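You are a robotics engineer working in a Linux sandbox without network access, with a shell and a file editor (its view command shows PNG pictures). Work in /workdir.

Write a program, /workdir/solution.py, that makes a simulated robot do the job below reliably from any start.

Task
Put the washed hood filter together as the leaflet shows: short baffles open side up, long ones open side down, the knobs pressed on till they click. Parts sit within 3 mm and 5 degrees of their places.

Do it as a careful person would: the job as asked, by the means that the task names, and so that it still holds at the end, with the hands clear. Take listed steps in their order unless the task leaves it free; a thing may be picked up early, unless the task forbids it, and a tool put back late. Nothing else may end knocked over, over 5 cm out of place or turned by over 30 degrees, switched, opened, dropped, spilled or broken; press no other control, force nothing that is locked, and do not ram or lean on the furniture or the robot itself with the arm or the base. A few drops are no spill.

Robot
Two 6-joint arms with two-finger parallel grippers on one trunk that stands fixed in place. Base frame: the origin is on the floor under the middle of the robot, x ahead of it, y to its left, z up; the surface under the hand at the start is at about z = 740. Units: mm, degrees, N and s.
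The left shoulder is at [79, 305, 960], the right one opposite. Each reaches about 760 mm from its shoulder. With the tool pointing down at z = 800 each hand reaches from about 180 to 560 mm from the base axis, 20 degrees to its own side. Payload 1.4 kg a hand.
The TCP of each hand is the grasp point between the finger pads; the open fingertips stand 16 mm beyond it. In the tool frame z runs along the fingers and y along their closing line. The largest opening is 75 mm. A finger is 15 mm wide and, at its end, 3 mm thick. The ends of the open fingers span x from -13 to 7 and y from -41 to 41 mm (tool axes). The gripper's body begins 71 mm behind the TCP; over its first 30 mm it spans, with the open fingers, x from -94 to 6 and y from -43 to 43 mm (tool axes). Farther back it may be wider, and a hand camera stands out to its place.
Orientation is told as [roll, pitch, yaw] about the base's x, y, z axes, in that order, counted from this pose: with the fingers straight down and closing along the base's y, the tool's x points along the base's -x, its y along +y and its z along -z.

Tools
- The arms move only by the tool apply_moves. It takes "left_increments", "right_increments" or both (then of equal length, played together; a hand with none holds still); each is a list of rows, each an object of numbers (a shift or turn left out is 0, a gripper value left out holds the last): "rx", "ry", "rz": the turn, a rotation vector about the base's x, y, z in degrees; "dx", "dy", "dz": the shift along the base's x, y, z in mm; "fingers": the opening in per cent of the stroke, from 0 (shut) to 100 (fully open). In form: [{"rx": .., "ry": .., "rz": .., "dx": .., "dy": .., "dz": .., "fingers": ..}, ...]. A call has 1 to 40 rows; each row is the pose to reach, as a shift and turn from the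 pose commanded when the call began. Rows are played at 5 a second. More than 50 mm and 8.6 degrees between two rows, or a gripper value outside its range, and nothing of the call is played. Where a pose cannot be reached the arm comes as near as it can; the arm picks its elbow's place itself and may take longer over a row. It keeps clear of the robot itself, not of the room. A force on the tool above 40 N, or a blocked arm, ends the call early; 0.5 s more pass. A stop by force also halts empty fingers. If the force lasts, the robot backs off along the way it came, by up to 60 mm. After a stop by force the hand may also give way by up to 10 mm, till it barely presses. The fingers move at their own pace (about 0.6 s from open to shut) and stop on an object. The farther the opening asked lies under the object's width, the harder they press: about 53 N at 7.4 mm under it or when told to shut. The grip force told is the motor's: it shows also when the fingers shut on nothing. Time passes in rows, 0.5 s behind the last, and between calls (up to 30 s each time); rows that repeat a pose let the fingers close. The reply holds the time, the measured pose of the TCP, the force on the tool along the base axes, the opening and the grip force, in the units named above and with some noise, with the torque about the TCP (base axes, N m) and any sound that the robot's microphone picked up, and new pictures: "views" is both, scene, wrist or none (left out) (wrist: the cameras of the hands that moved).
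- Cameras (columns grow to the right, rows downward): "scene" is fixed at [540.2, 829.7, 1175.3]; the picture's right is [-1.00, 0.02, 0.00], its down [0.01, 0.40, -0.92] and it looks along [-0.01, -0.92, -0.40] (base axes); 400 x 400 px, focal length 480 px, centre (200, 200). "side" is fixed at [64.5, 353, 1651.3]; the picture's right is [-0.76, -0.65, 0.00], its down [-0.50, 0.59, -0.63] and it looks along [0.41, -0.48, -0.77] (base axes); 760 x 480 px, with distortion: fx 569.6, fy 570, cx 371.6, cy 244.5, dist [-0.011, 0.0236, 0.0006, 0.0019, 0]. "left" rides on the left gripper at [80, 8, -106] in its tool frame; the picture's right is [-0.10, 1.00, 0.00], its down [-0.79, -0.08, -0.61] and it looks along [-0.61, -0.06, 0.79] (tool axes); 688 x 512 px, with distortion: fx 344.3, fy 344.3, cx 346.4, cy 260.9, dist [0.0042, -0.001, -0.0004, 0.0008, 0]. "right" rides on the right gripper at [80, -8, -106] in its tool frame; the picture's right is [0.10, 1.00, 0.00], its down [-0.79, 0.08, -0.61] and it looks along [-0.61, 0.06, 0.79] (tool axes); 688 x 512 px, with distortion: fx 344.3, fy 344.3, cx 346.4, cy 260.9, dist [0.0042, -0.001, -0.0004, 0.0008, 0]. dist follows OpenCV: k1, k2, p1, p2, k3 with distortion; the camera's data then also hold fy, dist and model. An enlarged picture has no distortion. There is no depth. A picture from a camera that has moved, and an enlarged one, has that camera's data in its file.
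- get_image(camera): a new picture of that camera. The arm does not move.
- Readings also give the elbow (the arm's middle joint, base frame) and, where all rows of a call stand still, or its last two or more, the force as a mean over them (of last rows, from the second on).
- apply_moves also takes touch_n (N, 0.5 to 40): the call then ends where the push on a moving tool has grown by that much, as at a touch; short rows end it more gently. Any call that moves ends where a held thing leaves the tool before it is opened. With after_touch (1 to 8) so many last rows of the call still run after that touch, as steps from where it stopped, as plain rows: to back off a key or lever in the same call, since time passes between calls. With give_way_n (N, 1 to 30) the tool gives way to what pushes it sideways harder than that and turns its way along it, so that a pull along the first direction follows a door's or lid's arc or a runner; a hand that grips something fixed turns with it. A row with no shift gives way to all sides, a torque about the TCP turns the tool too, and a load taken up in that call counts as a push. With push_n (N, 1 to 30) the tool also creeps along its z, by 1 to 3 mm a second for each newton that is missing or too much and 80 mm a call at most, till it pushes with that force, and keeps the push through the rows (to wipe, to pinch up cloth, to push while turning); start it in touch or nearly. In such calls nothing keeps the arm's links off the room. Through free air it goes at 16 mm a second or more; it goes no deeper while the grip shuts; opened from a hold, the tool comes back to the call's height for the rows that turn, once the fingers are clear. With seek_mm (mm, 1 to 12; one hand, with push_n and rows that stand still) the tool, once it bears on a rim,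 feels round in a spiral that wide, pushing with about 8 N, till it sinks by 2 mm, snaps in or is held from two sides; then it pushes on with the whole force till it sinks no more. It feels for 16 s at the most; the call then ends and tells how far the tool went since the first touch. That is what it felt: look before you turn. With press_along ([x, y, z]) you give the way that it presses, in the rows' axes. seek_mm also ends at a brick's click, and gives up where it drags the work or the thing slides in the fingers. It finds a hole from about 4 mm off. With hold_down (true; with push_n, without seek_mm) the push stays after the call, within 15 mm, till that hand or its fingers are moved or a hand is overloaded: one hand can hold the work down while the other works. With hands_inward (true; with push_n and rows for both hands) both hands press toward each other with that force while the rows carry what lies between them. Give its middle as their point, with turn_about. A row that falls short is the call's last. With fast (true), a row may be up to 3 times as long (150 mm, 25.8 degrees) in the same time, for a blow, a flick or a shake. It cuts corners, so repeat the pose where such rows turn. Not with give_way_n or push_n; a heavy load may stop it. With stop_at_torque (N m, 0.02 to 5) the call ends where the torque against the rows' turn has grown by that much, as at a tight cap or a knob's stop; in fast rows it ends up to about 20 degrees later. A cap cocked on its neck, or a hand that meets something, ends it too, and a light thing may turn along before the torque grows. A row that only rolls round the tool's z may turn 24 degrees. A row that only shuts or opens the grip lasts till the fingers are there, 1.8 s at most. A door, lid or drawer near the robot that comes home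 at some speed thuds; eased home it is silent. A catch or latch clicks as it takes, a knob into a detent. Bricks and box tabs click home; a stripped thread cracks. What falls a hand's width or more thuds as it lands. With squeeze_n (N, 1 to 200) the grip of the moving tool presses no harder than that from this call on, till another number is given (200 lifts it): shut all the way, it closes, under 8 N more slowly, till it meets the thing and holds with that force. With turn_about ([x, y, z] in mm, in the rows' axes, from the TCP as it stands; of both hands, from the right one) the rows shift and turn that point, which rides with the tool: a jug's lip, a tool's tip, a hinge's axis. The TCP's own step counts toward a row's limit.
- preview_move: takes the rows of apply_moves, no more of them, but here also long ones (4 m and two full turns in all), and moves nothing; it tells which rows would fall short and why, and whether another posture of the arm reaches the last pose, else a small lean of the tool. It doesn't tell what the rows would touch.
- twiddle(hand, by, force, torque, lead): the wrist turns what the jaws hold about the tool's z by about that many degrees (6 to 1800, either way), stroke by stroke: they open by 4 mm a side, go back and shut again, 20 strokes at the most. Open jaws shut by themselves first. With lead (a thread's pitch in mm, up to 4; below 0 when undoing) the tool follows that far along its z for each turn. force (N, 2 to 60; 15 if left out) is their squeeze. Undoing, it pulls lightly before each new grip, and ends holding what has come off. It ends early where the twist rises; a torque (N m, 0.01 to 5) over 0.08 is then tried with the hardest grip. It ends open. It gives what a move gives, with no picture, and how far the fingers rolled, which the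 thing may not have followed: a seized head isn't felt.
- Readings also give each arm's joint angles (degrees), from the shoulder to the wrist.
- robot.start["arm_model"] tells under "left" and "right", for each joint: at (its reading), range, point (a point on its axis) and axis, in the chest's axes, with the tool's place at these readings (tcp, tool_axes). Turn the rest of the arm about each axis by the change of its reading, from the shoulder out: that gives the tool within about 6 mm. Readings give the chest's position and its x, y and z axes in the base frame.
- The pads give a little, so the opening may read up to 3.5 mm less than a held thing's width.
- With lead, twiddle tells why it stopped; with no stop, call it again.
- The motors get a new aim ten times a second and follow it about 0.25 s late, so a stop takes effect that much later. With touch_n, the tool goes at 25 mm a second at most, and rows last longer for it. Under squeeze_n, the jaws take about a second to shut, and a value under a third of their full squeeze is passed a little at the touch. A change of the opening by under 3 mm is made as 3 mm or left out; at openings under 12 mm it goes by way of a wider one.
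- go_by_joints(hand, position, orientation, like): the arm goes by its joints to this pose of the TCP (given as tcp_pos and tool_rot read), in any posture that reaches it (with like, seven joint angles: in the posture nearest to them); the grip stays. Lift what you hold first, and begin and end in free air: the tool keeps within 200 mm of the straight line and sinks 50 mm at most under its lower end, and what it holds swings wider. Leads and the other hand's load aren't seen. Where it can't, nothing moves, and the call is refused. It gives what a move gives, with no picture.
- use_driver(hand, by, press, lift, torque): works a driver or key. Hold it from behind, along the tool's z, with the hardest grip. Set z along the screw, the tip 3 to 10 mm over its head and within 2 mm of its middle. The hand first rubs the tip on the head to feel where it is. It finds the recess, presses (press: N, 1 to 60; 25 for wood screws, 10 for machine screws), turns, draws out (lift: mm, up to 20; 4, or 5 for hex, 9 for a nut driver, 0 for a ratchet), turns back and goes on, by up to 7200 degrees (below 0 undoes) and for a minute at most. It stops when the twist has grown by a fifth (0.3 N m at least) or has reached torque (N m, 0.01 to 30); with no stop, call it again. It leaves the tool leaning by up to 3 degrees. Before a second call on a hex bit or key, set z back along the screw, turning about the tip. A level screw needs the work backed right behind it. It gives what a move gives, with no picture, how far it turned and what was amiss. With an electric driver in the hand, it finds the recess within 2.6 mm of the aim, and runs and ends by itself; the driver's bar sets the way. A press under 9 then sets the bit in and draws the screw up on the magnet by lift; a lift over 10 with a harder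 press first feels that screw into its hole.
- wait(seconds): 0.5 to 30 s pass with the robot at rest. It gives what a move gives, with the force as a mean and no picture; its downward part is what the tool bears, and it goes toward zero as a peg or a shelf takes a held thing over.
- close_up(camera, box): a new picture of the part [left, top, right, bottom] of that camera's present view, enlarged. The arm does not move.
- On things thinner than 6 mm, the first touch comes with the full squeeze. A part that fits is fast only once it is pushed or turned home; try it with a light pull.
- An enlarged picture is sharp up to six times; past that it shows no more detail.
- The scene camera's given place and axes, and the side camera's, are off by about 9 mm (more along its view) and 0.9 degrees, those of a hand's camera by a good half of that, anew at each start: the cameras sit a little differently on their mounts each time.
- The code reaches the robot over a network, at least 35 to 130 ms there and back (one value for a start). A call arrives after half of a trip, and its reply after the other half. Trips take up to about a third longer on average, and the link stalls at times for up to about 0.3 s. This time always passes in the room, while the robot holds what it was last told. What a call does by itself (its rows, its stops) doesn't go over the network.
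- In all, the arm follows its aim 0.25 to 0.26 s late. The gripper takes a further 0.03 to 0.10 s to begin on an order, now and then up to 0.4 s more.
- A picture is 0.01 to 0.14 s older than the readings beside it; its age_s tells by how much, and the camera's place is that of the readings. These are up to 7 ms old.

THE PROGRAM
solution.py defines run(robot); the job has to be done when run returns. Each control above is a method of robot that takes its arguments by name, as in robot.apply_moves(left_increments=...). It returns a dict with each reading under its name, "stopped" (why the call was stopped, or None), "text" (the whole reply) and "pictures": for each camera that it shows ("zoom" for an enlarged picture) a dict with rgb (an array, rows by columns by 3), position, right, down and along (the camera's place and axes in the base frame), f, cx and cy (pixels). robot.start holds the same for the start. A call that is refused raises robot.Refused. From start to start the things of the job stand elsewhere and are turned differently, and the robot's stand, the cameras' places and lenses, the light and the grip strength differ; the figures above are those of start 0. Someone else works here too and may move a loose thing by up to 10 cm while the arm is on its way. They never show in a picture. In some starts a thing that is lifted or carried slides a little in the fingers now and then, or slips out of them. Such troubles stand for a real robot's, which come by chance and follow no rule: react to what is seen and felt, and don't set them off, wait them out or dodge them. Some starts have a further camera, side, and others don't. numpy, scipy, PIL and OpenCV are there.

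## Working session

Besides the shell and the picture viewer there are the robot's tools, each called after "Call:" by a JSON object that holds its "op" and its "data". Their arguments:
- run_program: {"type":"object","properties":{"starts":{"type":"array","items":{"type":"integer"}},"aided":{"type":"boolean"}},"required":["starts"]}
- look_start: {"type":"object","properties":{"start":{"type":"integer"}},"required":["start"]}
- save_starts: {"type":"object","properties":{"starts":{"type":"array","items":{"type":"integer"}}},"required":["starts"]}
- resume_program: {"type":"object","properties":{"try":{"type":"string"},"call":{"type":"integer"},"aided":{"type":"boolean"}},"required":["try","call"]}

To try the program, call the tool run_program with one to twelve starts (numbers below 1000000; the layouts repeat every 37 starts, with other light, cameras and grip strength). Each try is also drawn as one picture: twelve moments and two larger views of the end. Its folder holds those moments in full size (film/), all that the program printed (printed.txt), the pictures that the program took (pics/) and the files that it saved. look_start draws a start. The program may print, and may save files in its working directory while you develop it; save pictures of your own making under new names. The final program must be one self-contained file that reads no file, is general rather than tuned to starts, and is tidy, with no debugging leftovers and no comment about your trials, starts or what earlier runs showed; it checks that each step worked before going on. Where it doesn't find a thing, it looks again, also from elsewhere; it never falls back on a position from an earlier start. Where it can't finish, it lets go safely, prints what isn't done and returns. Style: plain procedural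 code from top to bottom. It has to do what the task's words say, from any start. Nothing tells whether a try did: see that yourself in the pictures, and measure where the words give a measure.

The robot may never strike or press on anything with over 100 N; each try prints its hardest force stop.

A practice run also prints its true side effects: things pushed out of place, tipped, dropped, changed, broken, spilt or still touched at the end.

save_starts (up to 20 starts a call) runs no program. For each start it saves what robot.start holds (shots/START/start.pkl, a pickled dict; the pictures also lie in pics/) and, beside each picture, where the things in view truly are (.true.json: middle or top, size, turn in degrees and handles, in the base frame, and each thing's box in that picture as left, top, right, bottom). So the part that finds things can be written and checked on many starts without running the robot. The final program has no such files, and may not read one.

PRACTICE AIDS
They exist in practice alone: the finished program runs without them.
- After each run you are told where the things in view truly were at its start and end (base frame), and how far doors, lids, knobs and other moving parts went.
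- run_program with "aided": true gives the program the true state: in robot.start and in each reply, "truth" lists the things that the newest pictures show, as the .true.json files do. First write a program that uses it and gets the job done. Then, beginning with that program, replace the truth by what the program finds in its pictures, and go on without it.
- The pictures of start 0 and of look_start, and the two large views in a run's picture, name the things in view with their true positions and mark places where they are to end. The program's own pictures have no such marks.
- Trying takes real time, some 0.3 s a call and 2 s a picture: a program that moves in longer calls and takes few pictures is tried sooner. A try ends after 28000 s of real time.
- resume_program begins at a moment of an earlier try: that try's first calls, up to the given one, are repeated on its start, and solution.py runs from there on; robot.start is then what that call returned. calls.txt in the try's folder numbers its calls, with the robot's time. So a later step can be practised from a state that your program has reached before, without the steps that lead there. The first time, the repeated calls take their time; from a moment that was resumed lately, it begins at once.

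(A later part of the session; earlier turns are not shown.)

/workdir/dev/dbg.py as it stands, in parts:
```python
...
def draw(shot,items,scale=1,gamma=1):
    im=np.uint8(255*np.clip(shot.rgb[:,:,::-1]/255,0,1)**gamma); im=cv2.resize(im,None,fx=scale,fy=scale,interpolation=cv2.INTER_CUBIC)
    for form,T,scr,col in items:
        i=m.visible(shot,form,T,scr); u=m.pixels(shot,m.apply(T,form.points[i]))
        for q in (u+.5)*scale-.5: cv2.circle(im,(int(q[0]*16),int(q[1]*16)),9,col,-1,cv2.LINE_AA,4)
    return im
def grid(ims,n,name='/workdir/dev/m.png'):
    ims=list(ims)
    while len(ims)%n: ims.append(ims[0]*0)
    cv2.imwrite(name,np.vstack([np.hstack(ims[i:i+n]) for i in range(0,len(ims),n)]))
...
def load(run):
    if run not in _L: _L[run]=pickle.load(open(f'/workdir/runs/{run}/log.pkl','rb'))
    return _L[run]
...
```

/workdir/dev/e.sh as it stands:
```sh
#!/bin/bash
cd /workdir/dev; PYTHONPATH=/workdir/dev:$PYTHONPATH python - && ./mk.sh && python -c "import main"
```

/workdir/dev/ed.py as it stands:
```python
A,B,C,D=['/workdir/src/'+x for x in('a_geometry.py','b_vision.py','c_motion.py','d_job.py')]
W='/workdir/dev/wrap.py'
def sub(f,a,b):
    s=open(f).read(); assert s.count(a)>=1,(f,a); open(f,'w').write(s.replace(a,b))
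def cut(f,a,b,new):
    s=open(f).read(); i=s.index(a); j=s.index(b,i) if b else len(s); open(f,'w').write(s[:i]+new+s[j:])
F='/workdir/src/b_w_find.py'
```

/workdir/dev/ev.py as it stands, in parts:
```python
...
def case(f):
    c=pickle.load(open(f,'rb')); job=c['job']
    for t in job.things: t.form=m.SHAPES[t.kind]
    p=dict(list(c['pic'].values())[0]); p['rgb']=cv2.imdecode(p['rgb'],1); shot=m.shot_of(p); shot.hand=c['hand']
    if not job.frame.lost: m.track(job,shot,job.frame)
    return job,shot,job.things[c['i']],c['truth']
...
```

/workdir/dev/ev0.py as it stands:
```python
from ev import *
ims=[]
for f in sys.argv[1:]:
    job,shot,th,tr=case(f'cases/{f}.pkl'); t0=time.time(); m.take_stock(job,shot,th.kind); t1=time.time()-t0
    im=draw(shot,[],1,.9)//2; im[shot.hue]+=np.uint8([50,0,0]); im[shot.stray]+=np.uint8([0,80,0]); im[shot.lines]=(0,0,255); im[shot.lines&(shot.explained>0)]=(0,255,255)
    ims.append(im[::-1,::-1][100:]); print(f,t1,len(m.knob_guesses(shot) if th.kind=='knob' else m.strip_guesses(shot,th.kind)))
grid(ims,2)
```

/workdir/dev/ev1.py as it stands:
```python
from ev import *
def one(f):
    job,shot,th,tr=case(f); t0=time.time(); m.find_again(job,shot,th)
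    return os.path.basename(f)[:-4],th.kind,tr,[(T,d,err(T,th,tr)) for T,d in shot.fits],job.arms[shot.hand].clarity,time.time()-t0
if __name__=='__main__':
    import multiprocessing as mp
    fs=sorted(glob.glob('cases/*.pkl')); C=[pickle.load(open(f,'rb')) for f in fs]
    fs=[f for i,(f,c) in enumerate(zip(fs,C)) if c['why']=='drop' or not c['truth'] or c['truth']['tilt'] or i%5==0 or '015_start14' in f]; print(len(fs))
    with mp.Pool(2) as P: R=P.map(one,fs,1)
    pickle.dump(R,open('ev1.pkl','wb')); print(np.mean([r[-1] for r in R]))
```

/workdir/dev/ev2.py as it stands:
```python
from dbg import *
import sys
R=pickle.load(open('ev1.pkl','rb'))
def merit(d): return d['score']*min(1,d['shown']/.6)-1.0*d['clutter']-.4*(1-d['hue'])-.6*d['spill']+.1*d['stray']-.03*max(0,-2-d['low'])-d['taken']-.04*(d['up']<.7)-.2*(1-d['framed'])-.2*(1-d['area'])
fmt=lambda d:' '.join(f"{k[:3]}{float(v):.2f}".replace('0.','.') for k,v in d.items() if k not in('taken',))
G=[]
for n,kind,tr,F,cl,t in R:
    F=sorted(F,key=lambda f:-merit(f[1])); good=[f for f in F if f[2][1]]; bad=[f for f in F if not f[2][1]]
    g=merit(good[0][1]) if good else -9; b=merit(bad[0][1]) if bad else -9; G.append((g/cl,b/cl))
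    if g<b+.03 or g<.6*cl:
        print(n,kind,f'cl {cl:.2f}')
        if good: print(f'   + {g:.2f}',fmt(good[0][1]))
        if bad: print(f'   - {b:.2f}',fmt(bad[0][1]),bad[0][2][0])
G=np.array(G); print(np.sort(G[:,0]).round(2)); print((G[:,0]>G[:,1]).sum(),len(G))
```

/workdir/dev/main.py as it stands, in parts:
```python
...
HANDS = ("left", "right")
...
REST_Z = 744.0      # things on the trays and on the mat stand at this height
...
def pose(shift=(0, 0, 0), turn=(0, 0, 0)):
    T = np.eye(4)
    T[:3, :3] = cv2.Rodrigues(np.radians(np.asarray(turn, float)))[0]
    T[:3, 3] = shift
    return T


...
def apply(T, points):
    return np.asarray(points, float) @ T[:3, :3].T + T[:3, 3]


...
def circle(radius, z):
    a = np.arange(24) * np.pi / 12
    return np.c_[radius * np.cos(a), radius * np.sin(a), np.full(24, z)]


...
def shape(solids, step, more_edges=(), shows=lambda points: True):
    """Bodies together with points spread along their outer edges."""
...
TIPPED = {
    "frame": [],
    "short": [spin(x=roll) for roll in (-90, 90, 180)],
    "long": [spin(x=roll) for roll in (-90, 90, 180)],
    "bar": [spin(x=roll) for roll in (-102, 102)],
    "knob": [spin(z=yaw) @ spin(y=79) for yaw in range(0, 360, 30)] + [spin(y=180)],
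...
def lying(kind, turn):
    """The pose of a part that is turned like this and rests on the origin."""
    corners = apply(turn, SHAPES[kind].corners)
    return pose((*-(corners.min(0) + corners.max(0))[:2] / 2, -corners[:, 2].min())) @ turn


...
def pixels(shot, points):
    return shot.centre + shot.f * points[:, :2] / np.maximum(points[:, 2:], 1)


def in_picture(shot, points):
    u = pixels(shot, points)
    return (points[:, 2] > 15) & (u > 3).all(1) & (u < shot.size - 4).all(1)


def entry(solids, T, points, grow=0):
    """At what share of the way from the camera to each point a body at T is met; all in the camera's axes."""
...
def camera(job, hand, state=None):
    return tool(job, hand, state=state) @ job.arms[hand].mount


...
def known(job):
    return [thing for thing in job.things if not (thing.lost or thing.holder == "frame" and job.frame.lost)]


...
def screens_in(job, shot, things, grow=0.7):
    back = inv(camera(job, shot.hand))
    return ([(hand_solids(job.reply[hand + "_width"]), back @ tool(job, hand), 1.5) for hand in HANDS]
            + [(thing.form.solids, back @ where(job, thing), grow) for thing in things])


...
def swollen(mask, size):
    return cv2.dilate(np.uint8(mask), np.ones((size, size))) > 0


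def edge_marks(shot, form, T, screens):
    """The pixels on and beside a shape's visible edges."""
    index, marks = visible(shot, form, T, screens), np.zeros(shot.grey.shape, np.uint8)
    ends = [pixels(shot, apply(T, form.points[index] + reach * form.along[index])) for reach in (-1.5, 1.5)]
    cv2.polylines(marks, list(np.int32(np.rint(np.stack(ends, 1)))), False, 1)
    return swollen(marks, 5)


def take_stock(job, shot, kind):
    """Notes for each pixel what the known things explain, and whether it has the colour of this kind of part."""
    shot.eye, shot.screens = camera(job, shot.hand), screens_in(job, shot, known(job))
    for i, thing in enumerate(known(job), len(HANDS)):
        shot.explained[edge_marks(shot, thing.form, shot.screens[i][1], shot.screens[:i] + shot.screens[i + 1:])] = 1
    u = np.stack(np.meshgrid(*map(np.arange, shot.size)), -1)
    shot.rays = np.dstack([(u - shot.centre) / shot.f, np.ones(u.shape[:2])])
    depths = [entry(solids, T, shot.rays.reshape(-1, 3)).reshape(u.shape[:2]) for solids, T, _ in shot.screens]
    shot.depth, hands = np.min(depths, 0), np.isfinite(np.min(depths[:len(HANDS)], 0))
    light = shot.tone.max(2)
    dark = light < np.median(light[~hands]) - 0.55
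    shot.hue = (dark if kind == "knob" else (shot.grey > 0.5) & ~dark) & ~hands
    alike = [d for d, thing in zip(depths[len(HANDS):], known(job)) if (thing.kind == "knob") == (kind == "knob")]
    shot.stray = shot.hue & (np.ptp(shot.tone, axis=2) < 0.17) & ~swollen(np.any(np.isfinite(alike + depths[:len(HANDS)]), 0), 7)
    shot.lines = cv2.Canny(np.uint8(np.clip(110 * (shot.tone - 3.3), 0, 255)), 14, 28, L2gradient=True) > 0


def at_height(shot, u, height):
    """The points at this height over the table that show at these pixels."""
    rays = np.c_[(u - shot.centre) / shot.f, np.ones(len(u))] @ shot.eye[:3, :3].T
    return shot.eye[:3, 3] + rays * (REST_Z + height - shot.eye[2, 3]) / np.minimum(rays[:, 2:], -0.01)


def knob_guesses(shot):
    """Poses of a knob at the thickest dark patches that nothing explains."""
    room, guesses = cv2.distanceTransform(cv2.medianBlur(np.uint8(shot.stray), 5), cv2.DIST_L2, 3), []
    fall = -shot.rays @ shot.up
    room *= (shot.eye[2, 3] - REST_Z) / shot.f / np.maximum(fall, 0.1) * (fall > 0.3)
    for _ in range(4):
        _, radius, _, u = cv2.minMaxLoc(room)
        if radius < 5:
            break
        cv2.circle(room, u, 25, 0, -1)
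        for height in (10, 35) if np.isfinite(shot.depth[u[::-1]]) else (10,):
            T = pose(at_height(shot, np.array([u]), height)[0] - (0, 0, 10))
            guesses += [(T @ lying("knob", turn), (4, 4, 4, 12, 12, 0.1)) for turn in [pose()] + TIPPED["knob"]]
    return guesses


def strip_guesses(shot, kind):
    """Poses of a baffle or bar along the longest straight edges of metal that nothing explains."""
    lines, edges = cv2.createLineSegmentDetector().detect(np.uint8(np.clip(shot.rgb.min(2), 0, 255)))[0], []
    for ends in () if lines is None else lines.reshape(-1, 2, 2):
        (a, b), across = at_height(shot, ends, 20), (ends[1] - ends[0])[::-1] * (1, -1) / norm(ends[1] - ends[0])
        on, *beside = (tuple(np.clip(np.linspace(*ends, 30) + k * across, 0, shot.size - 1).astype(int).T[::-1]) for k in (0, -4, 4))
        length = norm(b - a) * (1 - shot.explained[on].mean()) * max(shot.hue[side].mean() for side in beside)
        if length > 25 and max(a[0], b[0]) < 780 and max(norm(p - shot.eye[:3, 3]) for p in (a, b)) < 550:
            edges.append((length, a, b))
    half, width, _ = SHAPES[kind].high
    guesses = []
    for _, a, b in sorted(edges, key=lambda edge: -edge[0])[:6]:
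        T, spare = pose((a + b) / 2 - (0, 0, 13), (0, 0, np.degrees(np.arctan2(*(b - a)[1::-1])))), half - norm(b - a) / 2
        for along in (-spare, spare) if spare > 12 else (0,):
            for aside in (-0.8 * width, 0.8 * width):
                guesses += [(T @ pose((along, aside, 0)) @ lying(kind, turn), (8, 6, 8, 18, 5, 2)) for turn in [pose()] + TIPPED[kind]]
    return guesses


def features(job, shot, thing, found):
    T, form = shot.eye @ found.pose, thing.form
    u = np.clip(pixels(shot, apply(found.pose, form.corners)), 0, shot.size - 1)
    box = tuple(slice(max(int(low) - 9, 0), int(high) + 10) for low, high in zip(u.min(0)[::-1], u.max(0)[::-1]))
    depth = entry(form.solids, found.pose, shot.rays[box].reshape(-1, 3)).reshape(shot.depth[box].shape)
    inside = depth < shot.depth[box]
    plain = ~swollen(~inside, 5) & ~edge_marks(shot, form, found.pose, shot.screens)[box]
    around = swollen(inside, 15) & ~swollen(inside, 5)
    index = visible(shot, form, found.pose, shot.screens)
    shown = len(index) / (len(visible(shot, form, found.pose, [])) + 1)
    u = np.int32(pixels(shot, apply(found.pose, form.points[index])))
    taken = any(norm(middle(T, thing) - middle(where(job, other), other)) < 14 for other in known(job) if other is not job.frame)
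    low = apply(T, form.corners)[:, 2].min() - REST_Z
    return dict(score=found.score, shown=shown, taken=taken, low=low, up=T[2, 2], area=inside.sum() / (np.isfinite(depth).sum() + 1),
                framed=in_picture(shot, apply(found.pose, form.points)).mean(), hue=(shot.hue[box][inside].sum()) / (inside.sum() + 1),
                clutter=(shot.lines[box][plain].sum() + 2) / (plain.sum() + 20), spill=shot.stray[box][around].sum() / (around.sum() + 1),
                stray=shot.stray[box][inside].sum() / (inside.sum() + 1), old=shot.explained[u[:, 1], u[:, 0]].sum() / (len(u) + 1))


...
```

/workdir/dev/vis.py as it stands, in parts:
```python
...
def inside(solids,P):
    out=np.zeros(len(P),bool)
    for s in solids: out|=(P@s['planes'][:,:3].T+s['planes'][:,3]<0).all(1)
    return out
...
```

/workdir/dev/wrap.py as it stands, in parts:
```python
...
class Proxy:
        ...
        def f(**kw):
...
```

View /workdir/dev/m.png

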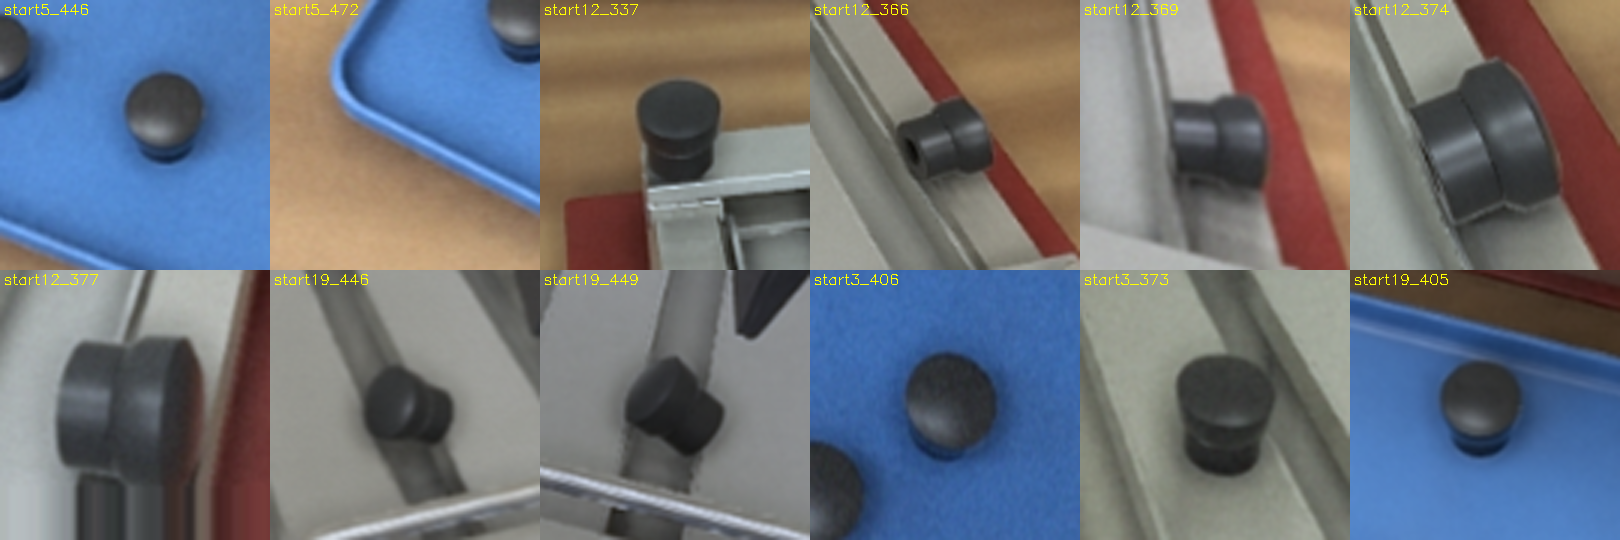

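```bash
cd /workdir/dev; ./e.sh <<'X'
from ed import *
cut(F,"    for i, thing in enumerate(known(job), len(HANDS)):","    u = np.stack",'''    for i, thing in enumerate(known(job) if kind != "knob" else [], len(HANDS)):
        shot.explained[edge_marks(shot, thing.form, shot.screens[i][1], shot.screens[:i] + shot.screens[i + 1:])] = 1
''')
cut(F,"    light = shot.tone.max(2)","    alike =",'''    light, colour = shot.tone.max(2), np.ptp(shot.tone, axis=2)
    dark = light < np.median(light[~hands]) - 0.42
    shot.hue = (dark if kind == "knob" else True) & (colour < 0.36) & ~hands
    if kind == "knob":
        shot.hue = ~swollen(~swollen(shot.hue, 5), 5)
''')
sub(F,"shot.stray = shot.hue & (np.ptp(shot.tone, axis=2) < 0.17) & ~swollen(",'shot.stray = shot.hue & ((colour < 0.17) & ~dark | (kind == "knob")) & ~swollen(')
sub(F,"cv2.medianBlur(np.uint8(shot.stray), 5)","np.uint8(shot.stray)")
sub(F,"(fall > 0.3)","(fall > 0.4)")
sub(F,"(10, 35) if np.isfinite(shot.depth[u[::-1]]) else (10,)","(10, 26, 42) if swollen(np.isfinite(shot.depth), 25)[u[::-1]] else (10,)")
sub(F,"    return dict(score=",'''    _, labels, stats, _ = cv2.connectedComponentsWithStats(np.uint8(plain))
    face = shot.tone[box].mean(2)[labels == 1 + np.argmax(stats[1:, 4])] if plain.any() else [0]
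    e = inv(found.pose)[:3, 3]
    hollow = (e[2] - 6) / norm(e[1:] - (0, 6)) * (1 if thing.kind == "short" else -1)
    return dict(shade=np.ptp(np.percentile(face, (10, 90))), hollow=hollow, score=''')
X
time python ev1.py; python ev2.py | tail -50; python - <<'X'
import sys; sys.path.insert(0,'/workdir/dev')
from dbg import *
R=pickle.load(open('ev1.pkl','rb')); o=[]
for n,kind,tr,F,cl,t in R:
    g=[f for f in F if f[2][1]]
    if g and kind in('short','long'): d=max(g,key=lambda f:f[1]['score'])[1]; o.append((round(d['hollow'],1),round(d['shade'],2)))
print(' '.join(f'{a}:{b:.2f}' for a,b in sorted(o)))
X
```

```text
75
11.701956027348837
013_start0_670 bar cl 0.77
   + 0.45 sha.19 hol.83 sco.56 sho.70 low14.76 up-.29 are.91 fra1.00 hue1.00 clu.05 spi.01 str.03 old.23 lin1.00
   - 0.35 sha.18 hol-.88 sco.44 sho.81 low15.12 up.99 are.95 fra1.00 hue1.00 clu.06 spi.02 str.00 old.34 lin.00 d=[-15.   4.  11.] yaw 0 tilt 10/103
013_start5_55 short cl 0.71
   + 0.59 sha.21 hol1.00 sco.63 sho.89 low1.24 up1.00 are.99 fra1.00 hue1.00 clu.11 spi.00 str.73 old.35 lin1.00
   - 0.56 sha.22 hol-1.00 sco.65 sho.97 low12.05 up-.99 are1.00 fra1.00 hue1.00 clu.12 spi.00 str.69 old.33 lin1.00 d=[-6. -2.  3.] yaw 0 tilt 170/17
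013_start7_732 knob cl 0.80
   - 0.18 sha.68 hol.06 sco.62 sho.98 low32.30 up.72 are1.00 fra.23 hue.79 clu.13 spi.25 str.79 old.00 lin1.00 d=[-154. -143.   38.] yaw 0 tilt 44/88
017_start10_40 short cl 0.69
   + 0.69 sha.22 hol.94 sco.73 sho.96 low12.30 up1.00 are1.00 fra.90 hue.98 clu.07 spi.00 str.68 old.12 lin1.00
   - 0.70 sha.22 hol-.98 sco.78 sho.92 low1.68 up-1.00 are1.00 fra.91 hue1.00 clu.07 spi.04 str.70 old.13 lin.00 d=[  4.  -3. -12.] yaw 1 tilt 175/4
017_start12_366 knob cl 0.78
   + 0.42 sha.39 hol.09 sco.59 sho.99 low21.62 up.37 are1.00 fra1.00 hue.98 clu.19 spi.04 str.98 old.00 lin1.00
   - 0.46 sha.40 hol.06 sco.64 sho.99 low31.83 up.40 are1.00 fra1.00 hue.96 clu.20 spi.02 str.96 old.00 lin1.00 d=[-13.  12.  16.] yaw 0 tilt 66/77
017_start12_369 knob cl 0.68
   + 0.31 sha.72 hol.12 sco.56 sho.80 low15.01 up.20 are.99 fra1.00 hue.95 clu.18 spi.16 str.95 old.00 lin1.00
   - 0.32 sha.54 hol-1.00 sco.69 sho.82 low12.80 up.29 are.88 fra1.00 hue.86 clu.27 spi.11 str.86 old.00 lin1.00 d=[ 93. 232.  -4.] yaw 0 tilt 73/77
017_start12_374 knob cl 0.80
   + 0.35 sha.60 hol.13 sco.57 sho.99 low19.51 up.23 are1.00 fra1.00 hue.85 clu.13 spi.13 str.85 old.00 lin1.00
   - 0.30 sha.21 hol-1.00 sco.52 sho.99 low26.51 up.95 are1.00 fra1.00 hue.65 clu.08 spi.11 str.65 old.00 lin1.00 d=[78. 25. 11.] yaw 0 tilt 18/77
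017_start12_377 knob cl 0.71
   + 0.17 sha.44 hol-.90 sco.50 sho.88 low1.50 up.52 are.99 fra.92 hue.93 clu.19 spi.25 str.93 old.00 lin1.00
   - 0.25 sha.48 hol-.98 sco.49 sho.98 low39.50 up.99 are1.00 fra.70 hue.94 clu.19 spi.09 str.94 old.00 lin1.00 d=[-20.  -6.  22.] yaw 0 tilt 7/77
017_start12_380 knob cl 0.81
   - 0.16 sha.50 hol-.46 sco.50 sho.70 low9.75 up-.07 are.85 fra1.00 hue.73 clu.17 spi.11 str.73 old.00 lin1.00 d=[104. 123.  -7.] yaw 0 tilt 94/77
017_start12_383 knob cl 0.71
   - 0.10 sha.40 hol-1.00 sco.62 sho.47 low1.79 up.47 are.64 fra1.00 hue.97 clu.24 spi.19 str.97 old.00 lin1.00 d=[112.  76. -14.] yaw 0 tilt 62/77
017_start14_195 long cl 0.65
   - 0.55 sha.08 hol-1.00 sco.78 sho.81 low-1.18 up1.00 are.98 fra.88 hue1.00 clu.05 spi.00 str.97 old.05 lin.00 d=[ 11.   2. -13.] yaw 0 tilt 5/38
017_start14_200 long cl 0.67
   + 0.54 sha1.53 hol-.41 sco.68 sho.69 low3.30 up.97 are.88 fra.74 hue.89 clu.05 spi.00 str.40 old.18 lin1.00
   - 0.57 sha.27 hol.22 sco.67 sho.81 low6.17 up.62 are.94 fra.66 hue.94 clu.01 spi.00 str.50 old.18 lin1.00 d=[-14.  18.  11.] yaw 0 tilt 52/38
017_start14_204 long cl 0.67
   + 0.54 sha.17 hol-.03 sco.62 sho1.00 low.05 up.68 are1.00 fra1.00 hue.99 clu.01 spi.20 str.89 old.08 lin1.00
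   - 0.70 sha.17 hol.18 sco.66 sho1.00 low-1.12 up-.79 are1.00 fra1.00 hue.99 clu.01 spi.00 str.90 old.05 lin1.00 d=[-1.  2.  2.] yaw 0 tilt 142/38
017_start14_333 long cl 0.67
   - 0.58 sha.22 hol-.44 sco.65 sho.72 low4.62 up.96 are.93 fra1.00 hue.89 clu.05 spi.00 str.38 old.15 lin1.00 d=[-3.  9.  2.] yaw 0 tilt 15/44
017_start3_406 knob cl 0.72
   - 0.29 sha.02 hol.91 sco.65 sho.54 low8.76 up-.08 are.59 fra1.00 hue.81 clu.12 spi.09 str.81 old.00 lin1.00 d=[213. 435.  10.] yaw 0 tilt 95/0
017_start4_171 long cl 0.60
   + 0.47 sha.08 hol-1.00 sco.52 sho.79 low3.44 up.99 are.89 fra1.00 hue1.00 clu.04 spi.01 str.18 old.34 lin1.00
   - 0.51 sha.14 hol1.00 sco.64 sho.73 low4.75 up-.99 are.75 fra1.00 hue1.00 clu.05 spi.01 str.22 old.29 lin1.00 d=[ 7. -5. -7.] yaw 1 tilt 173/22
017_start6_216 long cl 0.71
   + 0.73 sha.25 hol1.00 sco.82 sho.91 low-3.66 up-.96 are.99 fra1.00 hue1.00 clu.10 spi.00 str.96 old.00 lin1.00
   - 0.71 sha.33 hol-1.00 sco.80 sho.93 low2.31 up.96 are.99 fra.85 hue.90 clu.11 spi.00 str.85 old.00 lin1.00 d=[-20.  -3.   5.] yaw -0 tilt 16/168
[-14.01 -13.94 -13.8  -13.41 -12.69 -12.56 -11.28 -11.07   0.23   0.44   0.46   0.53   0.59   0.65   0.65   0.76   0.77   0.79   0.8    0.81   0.83   0.83   0.84   0.85
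   0.86   0.88   0.89   0.89   0.89   0.89   0.9    0.92   0.92   0.93   0.93   0.93   0.94   0.95   0.96   0.96   0.96   0.96   0.99   0.99   1.     1.     1.     1.01
   1.01   1.01   1.02   1.03   1.03   1.04   1.05   1.05   1.06   1.08   1.08   1.09   1.09   1.09   1.1    1.11   1.12   1.13   1.13   1.14   1.14   1.15   1.21   1.22
   1.23   1.26   1.27]
60 75
-1.0:0.06 -1.0:0.39 -0.9:0.05 -0.9:0.07 -0.9:0.10 -0.9:0.12 -0.9:0.13 -0.9:0.16 -0.9:0.16 -0.9:0.24 -0.8:0.07 -0.8:0.11 -0.8:0.13 -0.8:0.13 -0.8:0.14 -0.4:0.27 -0.4:1.53 -0.0:0.17 0.7:0.21 0.7:0.24 0.7:0.26 0.8:0.18 0.8:0.18 0.8:0.18 0.8:0.18 0.8:0.19 0.8:0.19 0.8:0.19 0.8:0.20 0.8:0.21 0.8:0.21 0.8:0.32 0.9:0.14 0.9:0.16 0.9:0.17 0.9:0.18 0.9:0.18 0.9:0.19 0.9:0.21 0.9:0.22 0.9:0.23 0.9:0.24 0.9:0.24 0.9:0.26 1.0:0.21 1.0:0.22 1.0:0.23 1.0:0.24 1.0:0.25 1.0:0.28 1.0:0.29 1.0:0.32
real	7m28.978s
user	13m15.401s
sys	1m12.492s
```

```bash
cd /workdir/dev; python ev0.py 017_start3_406 017_start12_369 017_start12_380 011_start5_446
```

```text
017_start3_406 3.9218199253082275 168
017_start12_369 3.6170384883880615 168
017_start12_380 3.661390542984009 168
011_start5_446 2.8266823291778564 168
```

View /workdir/dev/m.png

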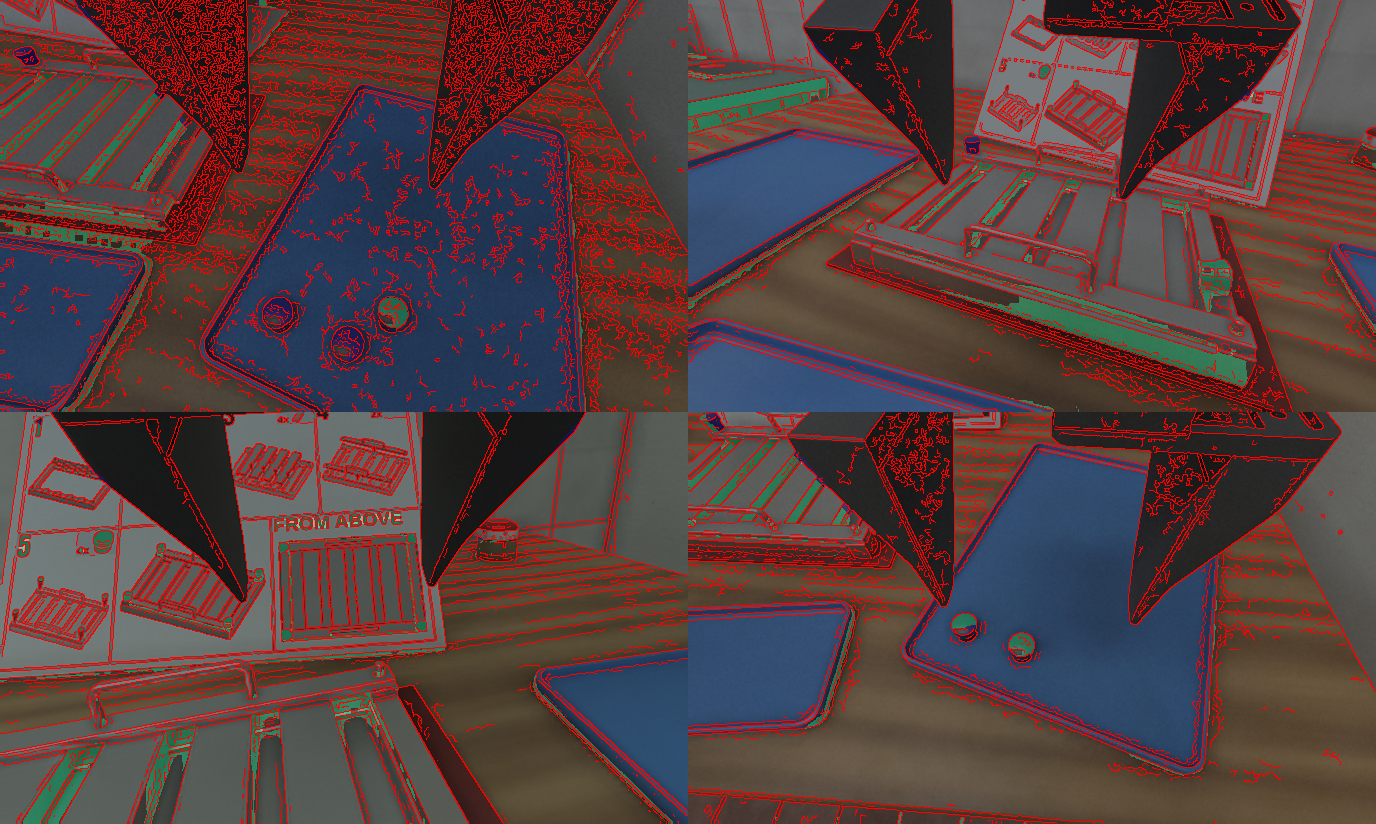

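```bash
cd /workdir/dev; cat > ev4.py <<'X'
from ev import *
def blobs(shot):
    light=cv2.GaussianBlur(shot.tone.max(2),(0,0),1.5); u=np.float32(np.stack(np.meshgrid(*map(np.arange,shot.size)),-1))
    fall=np.maximum(-shot.rays@shot.up,.05); px=np.float32(shot.f*fall/(shot.eye[2,3]-m.REST_Z-20))[...,None]
    def ring(r,im): return [cv2.remap(im,u+px*r*np.float32([np.cos(a),np.sin(a)]),None,cv2.INTER_LINEAR,borderMode=cv2.BORDER_REPLICATE) for a in np.arange(12)*np.pi/6]
    core=light+2*np.maximum(np.ptp(shot.tone,axis=2)-.3,0)
    s=np.sort(ring(17,light),0)[1:6].mean(0)-np.mean(ring(7,core)+ring(3,core),0)
    s*=~m.swollen(shot.hands,15)*(fall>.4)
    out=[]
    for _ in range(5):
        _,v,_,p=cv2.minMaxLoc(s); cv2.circle(s,p,25,0,-1); out.append((v,p))
    return out
for f in sorted(glob.glob('cases/*.pkl')):
    c=pickle.load(open(f,'rb'))
    if c['job'].things[c['i']].kind!='knob': continue
    job,shot,th,tr=case(f); shot.eye=m.camera(job,shot.hand); u=np.stack(np.meshgrid(*map(np.arange,shot.size)),-1); shot.rays=np.dstack([(u-shot.centre)/shot.f,np.ones(u.shape[:2])])
    shot.hands=np.any([np.isfinite(m.entry(s,T,shot.rays.reshape(-1,3),g)).reshape(u.shape[:2]) for s,T,g in m.screens_in(job,shot,[t for t in m.known(job) if t.kind=='knob'])],0)
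    t=m.pixels(shot,m.apply(m.inv(shot.eye),[tr['centre']]))[0] if tr else np.zeros(2)
    print(f[6:-4],t.round(),' '.join(f"{v:.2f}{'*' if m.norm(t-p)<25 else ''}" for v,p in blobs(shot)))
X
python ev4.py
```

```text
011_start5_446 [364. 170.] 0.71* 0.66 0.65 0.49 0.48
011_start5_472 [395. 139.] 0.83 0.72 0.51 0.50 0.45
013_start7_609 [349. 184.] 0.81* 0.60 0.57 0.52 0.43
013_start7_732 [340. 162.] 0.59 0.56 0.56 0.48 0.47
013_start9_581 [375. 203.] 0.77* 0.63 0.58 0.57 0.55
015_start9_497 [435. 155.] 0.74* 0.54 0.45 0.39 0.26
015_start9_502 [1442. -823.] 0.70 0.70 0.59 0.56 0.49
015_start9_507 [  141. -2254.] 0.51 0.50 0.45 0.43 0.41
017_start12_337 [347. 185.] 0.63 0.61 0.59* 0.55 0.51
017_start12_366 [194. 206.] 0.47 0.46 0.43 0.39 0.38*
017_start12_369 [161. 139.] 0.59* 0.51 0.51 0.45 0.41
017_start12_374 [255.  54.] 0.59 0.56 0.54 0.49 0.48
017_start12_377 [361.  28.] 0.69 0.63 0.63 0.57 0.49
017_start12_380 [209. -57.] 0.67 0.65 0.51 0.50 0.41
017_start12_383 [402. -37.] 0.73 0.66 0.59 0.56 0.55
017_start19_405 [349. 157.] 0.62* 0.57 0.51 0.48 0.40
017_start19_446 [303. 202.] 0.48* 0.45 0.38 0.35 0.35
017_start19_449 [284. 180.] 0.65* 0.49 0.47 0.43 0.42
017_start3_373 [280. 141.] 0.54* 0.49 0.44 0.44 0.43
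017_start3_406 [296.  98.] 0.75 0.72* 0.69 0.63 0.57
```

```bash
cd /workdir/dev; cat >> ev4.py <<'X'
    if f[6:-4] in '017_start12_337 017_start12_366 017_start12_374 017_start3_406':
        im=draw(shot,[],1,1); im[shot.hands]//=2
        for v,p in blobs(shot): cv2.circle(im,p,14,(0,255,0),1)
        globals().setdefault('ims',[]).append(im[::-1,::-1])
grid(ims,2)
X
python ev4.py >/dev/null
```

```text
(no output)
```

View /workdir/dev/m.png

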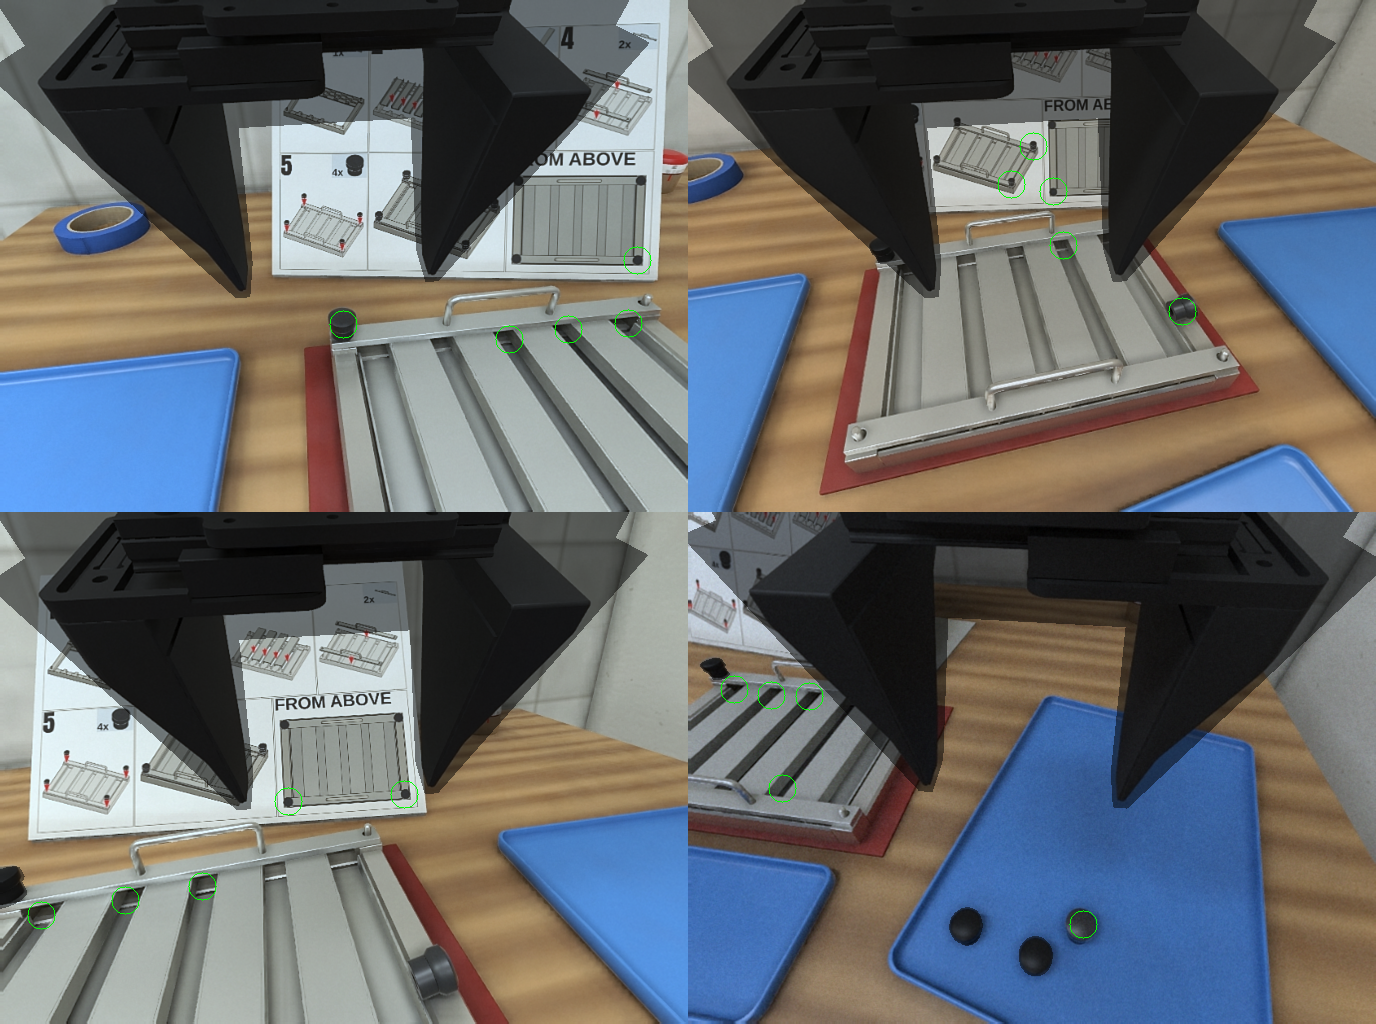

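```bash
cd /workdir/dev; sed -i 's/^    s=np.sort(ring(17.*/    s=np.sort(ring(18,light),0)[1:9].mean(0)-np.sort(ring(8.5,core),0)[6:11].mean(0)/; s/(fall>.4)/(fall>.5)/' ev4.py; python ev4.py
```

```text
011_start5_446 [364. 170.] 0.64* 0.37 0.36 0.23 0.20
011_start5_472 [395. 139.] 0.66 0.62 0.30 0.23 0.15
013_start7_609 [349. 184.] 0.80* 0.38 0.34 0.31 0.31
013_start7_732 [340. 162.] 0.34 0.32 0.30 0.29 0.26
013_start9_581 [375. 203.] 0.53* 0.32 0.31 0.28 0.27
015_start9_497 [435. 155.] 0.69* 0.31 0.28 0.28 0.18
015_start9_502 [1442. -823.] 0.36 0.31 0.31 0.28 0.26
015_start9_507 [  141. -2254.] 0.37 0.35 0.33 0.30 0.25
017_start12_337 [347. 185.] 0.63* 0.39 0.38 0.34 0.30
017_start12_366 [194. 206.] 0.48* 0.32 0.30 0.24 0.20
017_start12_369 [161. 139.] 0.35* 0.22 0.21 0.19 0.17
017_start12_374 [255.  54.] 0.46 0.40 0.32* 0.32 0.28
017_start12_377 [361.  28.] 0.40* 0.29 0.28 0.28 0.23
017_start12_380 [209. -57.] 0.48 0.43 0.32 0.31 0.29
017_start12_383 [402. -37.] 0.32 0.28 0.26 0.23 0.20
017_start19_405 [349. 157.] 0.57* 0.39 0.38 0.37 0.30
017_start19_446 [303. 202.] 0.61* 0.29 0.24 0.23 0.19
017_start19_449 [284. 180.] 0.61* 0.31 0.30 0.26 0.17
017_start3_373 [280. 141.] 0.56* 0.28 0.25 0.24 0.24
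017_start3_406 [296.  98.] 0.64* 0.29 0.25 0.23 0.23
```

```bash
cd /workdir/dev; ./e.sh <<'X'
from ed import *
cut(F,"def take_stock(","def at_height(",'''def take_stock(job, shot, kind):
    """Notes for each pixel what the known things explain, and whether it has the colour of metal."""
    shot.eye, shot.screens = camera(job, shot.hand), screens_in(job, shot, known(job))
    shot.pixels = np.float32(np.stack(np.meshgrid(*map(np.arange, shot.size)), -1))
    shot.rays = np.dstack([(shot.pixels - shot.centre) / shot.f, np.ones(shot.grey.shape)])
    depths = [entry(solids, T, shot.rays.reshape(-1, 3)).reshape(shot.grey.shape) for solids, T, _ in shot.screens]
    shot.depth, shot.light, shot.colour = np.min(depths, 0), shot.tone.max(2), np.ptp(shot.tone, axis=2)
    black = [True] * len(HANDS) + [thing.kind == "knob" for thing in known(job)]
    shot.black = swollen(np.isfinite(np.compress(black, depths, 0)).any(0), 15)
    shot.stray = (shot.colour < 0.17) & (shot.light > np.median(shot.light) - 0.3) & ~swollen(np.isfinite(shot.depth), 7)
    shot.lines = cv2.Canny(np.uint8(np.clip(110 * (shot.tone - 3.3), 0, 255)), 14, 28, L2gradient=True) > 0
    for i, thing in enumerate(known(job) if kind != "knob" else [], len(HANDS)):
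        shot.explained[edge_marks(shot, thing.form, shot.screens[i][1], shot.screens[:i] + shot.screens[i + 1:])] = 1


''')
cut(F,"def knob_guesses(","def strip_guesses(",'''def knob_guesses(shot):
    """Poses of a knob at the patches of its size that are darkest against what is round them."""
    def ring(radius, image):
        spokes = [np.float32(shot.pixels + scale[..., None] * u) for u in circle(radius, 0)[::2, :2]]
        return np.sort([cv2.remap(image, u, None, cv2.INTER_LINEAR, borderMode=cv2.BORDER_REPLICATE) for u in spokes], 0)

    fall, light, guesses = -shot.rays @ shot.up, cv2.GaussianBlur(shot.light, (0, 0), 1.5), []
    scale = shot.f * fall / (shot.eye[2, 3] - REST_Z - 20)
    dark = ring(18, light)[1:9].mean(0) - ring(8.5, light + 2 * np.maximum(shot.colour - 0.3, 0))[6:11].mean(0)
    dark *= ~shot.black & (fall > 0.5)
    for _ in range(3):
        _, darkest, _, u = cv2.minMaxLoc(dark)
        cv2.circle(dark, u, 25, 0, -1)
        heights = (10, 26, 42) if swollen(np.isfinite(shot.depth), 25)[u[::-1]] else (10,)
        for height in heights * (darkest > 0.28):
            T = pose(at_height(shot, np.array([u]), height)[0] - (0, 0, 10))
            guesses += [(T @ lying("knob", turn), (4, 4, 4, 12, 12, 0.1)) for turn in [pose()] + TIPPED["knob"]]
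    return guesses


''')
sub(F,"max(shot.hue[side].mean() for side in beside)","max(shot.grey[side].mean() for side in beside)")
sub(F,"shot.hue[box][inside].sum()","shot.grey[box][inside].sum()")
cut(F,"    _, labels, stats, _","    e = inv(",'''    light = shot.light[box]
    near = swollen(inside, 9) & ~swollen(inside, 3)
    dark = np.percentile(light[near], 25) - np.percentile(light[inside], 75) if near.any() and inside.any() else 0
    face = [0]
    if thing.kind in ("short", "long"):
        web = apply(found.pose, [(x, y, 0.7 if thing.kind == "short" else 12.15) for y in range(-12, 13, 3) for x in range(-64, 65, 8)])
        u2 = np.int32(np.clip(pixels(shot, web), 0, shot.size - 1))
        seen = (in_picture(shot, web) & (web[:, 2] < shot.depth[u2[:, 1], u2[:, 0]])).reshape(9, -1).all(0)
        if seen.any():
            tone = shot.light[u2[:, 1], u2[:, 0]].reshape(9, -1)[:, seen]
            face = np.median(tone - tone.mean(0), 1)
''')
sub(F,"shade=np.ptp(np.percentile(face, (10, 90))),","shade=np.ptp(face), dark=dark,")
X
time python ev1.py; python - <<'X'
import sys; sys.path.insert(0,'/workdir/dev')
from dbg import *
R=pickle.load(open('ev1.pkl','rb')); o=[]; w=[]
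for n,kind,tr,F,cl,t in R:
    g=[f for f in F if f[2][1]]
    if g and kind in('short','long'):
        T,d,_=max(g,key=lambda f:f[1]['score']); o.append((round(d['hollow'],1),round(d['shade'],2)))
        b=[f for f in F if f[0][:3,2]@T[:3,2]<-.7 and m.norm((f[0]-T)[:3,3])<40]
        if b: d=max(b,key=lambda f:f[1]['score'])[1]; w.append((round(d['hollow'],1),round(d['shade'],2)))
for o in(o,w): print(' '.join(f'{a}:{b:.2f}' for a,b in sorted(o)),'\n')
for n,kind,tr,F,cl,t in R:
    if kind=='knob':
        F=sorted(F,key=lambda f:-f[1]['score']-.3*f[1]['dark']); print(n,' | '.join(f"{'+' if f[2][1] else '-'}{f[1]['score']:.2f} {f[1]['dark']:.2f} {f[2][0][2:].replace(' yaw 0','')}" for f in F[:2]))
X
```

```text
75
11.669251476923625
-1.0:0.03 -1.0:0.10 -0.9:0.01 -0.9:0.02 -0.9:0.02 -0.9:0.03 -0.9:0.04 -0.9:0.05 -0.9:0.05 -0.9:0.20 -0.8:0.02 -0.8:0.02 -0.8:0.02 -0.8:0.03 -0.8:0.04 -0.4:0.14 -0.4:0.19 -0.0:0.03 0.7:0.20 0.7:0.23 0.7:0.36 0.8:0.14 0.8:0.16 0.8:0.17 0.8:0.17 0.8:0.17 0.8:0.17 0.8:0.18 0.8:0.18 0.8:0.19 0.8:0.20 0.8:0.20 0.9:0.11 0.9:0.15 0.9:0.15 0.9:0.16 0.9:0.20 0.9:0.20 0.9:0.22 0.9:0.22 0.9:0.23 0.9:0.25 0.9:0.31 0.9:0.36 1.0:0.13 1.0:0.16 1.0:0.17 1.0:0.18 1.0:0.18 1.0:0.18 1.0:0.20 1.0:0.22 

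-1.0:0.11 -1.0:0.17 -1.0:0.17 -1.0:0.18 -1.0:0.18 -1.0:0.19 -1.0:0.19 -1.0:0.22 -1.0:0.22 -1.0:0.23 -1.0:0.33 -0.9:0.16 -0.9:0.16 -0.9:0.16 -0.9:0.16 -0.9:0.17 -0.9:0.17 -0.9:0.17 -0.9:0.17 -0.9:0.18 -0.9:0.18 -0.9:0.18 -0.9:0.19 -0.9:0.19 -0.9:0.20 -0.9:0.22 -0.8:0.16 -0.8:0.17 -0.8:0.17 -0.8:0.21 -0.8:0.26 -0.7:0.16 -0.7:0.17 -0.7:0.19 0.2:0.03 0.4:1.20 0.4:1.34 0.8:0.16 0.8:0.16 0.8:0.19 0.8:0.20 0.8:0.22 0.9:0.03 0.9:0.16 0.9:0.25 0.9:0.26 0.9:0.32 0.9:0.32 1.0:0.00 1.0:0.02 1.0:0.12 1.0:0.18 

011_start5_446 +0.80 0.44 [ 5. -8. -1.] tilt 1/0 | -0.77 0.45 [281. 427.  -2.] tilt 72/0
011_start5_472 -0.91 0.74 [158. 373.  19.] tilt 77/0 | -0.88 0.70 [142. 347.  36.] tilt 69/0
013_start7_732 -0.69 0.02 [-122. -183.    1.] tilt 81/88 | -0.65 0.04 [ -54. -135.    1.] tilt 77/88
017_start12_337 +0.80 0.53 [ 3. -2. -2.] tilt 1/0 | +0.80 0.13 [11. -2. -9.] tilt 2/0
017_start12_366 -0.78 0.20 [121.  75. -15.] tilt 15/77 | -0.79 0.15 [119. 127. -15.] tilt 70/77
017_start12_369 -0.56 0.22 [-23.   6.  14.] tilt 75/77 | +0.58 0.15 [ 0. -1. -2.] tilt 78/77
017_start12_374 -0.75 0.10 [120. 131. -17.] tilt 7/77 | -0.75 0.06 [119. 132. -15.] tilt 66/77
017_start12_377 -0.90 -0.16 [128.  80. -14.] tilt 170/77 | -0.81 -0.10 [119.  76. -15.] tilt 64/77
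017_start12_380 -0.76 -0.02 [121. 186. -21.] tilt 85/77 | -0.70 0.07 [127. 132. -14.] tilt 172/77
017_start12_383 -0.56 -0.02 [  4.  88. -21.] tilt 9/77 | -0.33 0.36 [-2. 72. -3.] tilt 88/77
017_start19_405 +0.82 0.33 [-2.  1. -1.] tilt 1/0 | -0.85 0.10 [241. 169.  -2.] tilt 10/0
017_start19_446 -0.84 0.19 [114. -54. -15.] tilt 169/54 | -0.81 0.29 [113. -53. -16.] tilt 77/54
017_start19_449 -0.87 0.02 [111.  53. -22.] tilt 178/54 | -0.81 0.06 [113.  55. -19.] tilt 72/54
017_start3_373 +0.77 0.37 [-2. -1. -1.] tilt 1/0 | -0.74 0.15 [  89. -140.  -22.] tilt 62/0
017_start3_406 +0.76 0.37 [-1. -1. -2.] tilt 2/0 | -0.61 0.57 [210. 331.  11.] tilt 78/0
real	7m28.779s
user	13m16.081s
sys	1m17.347s
```

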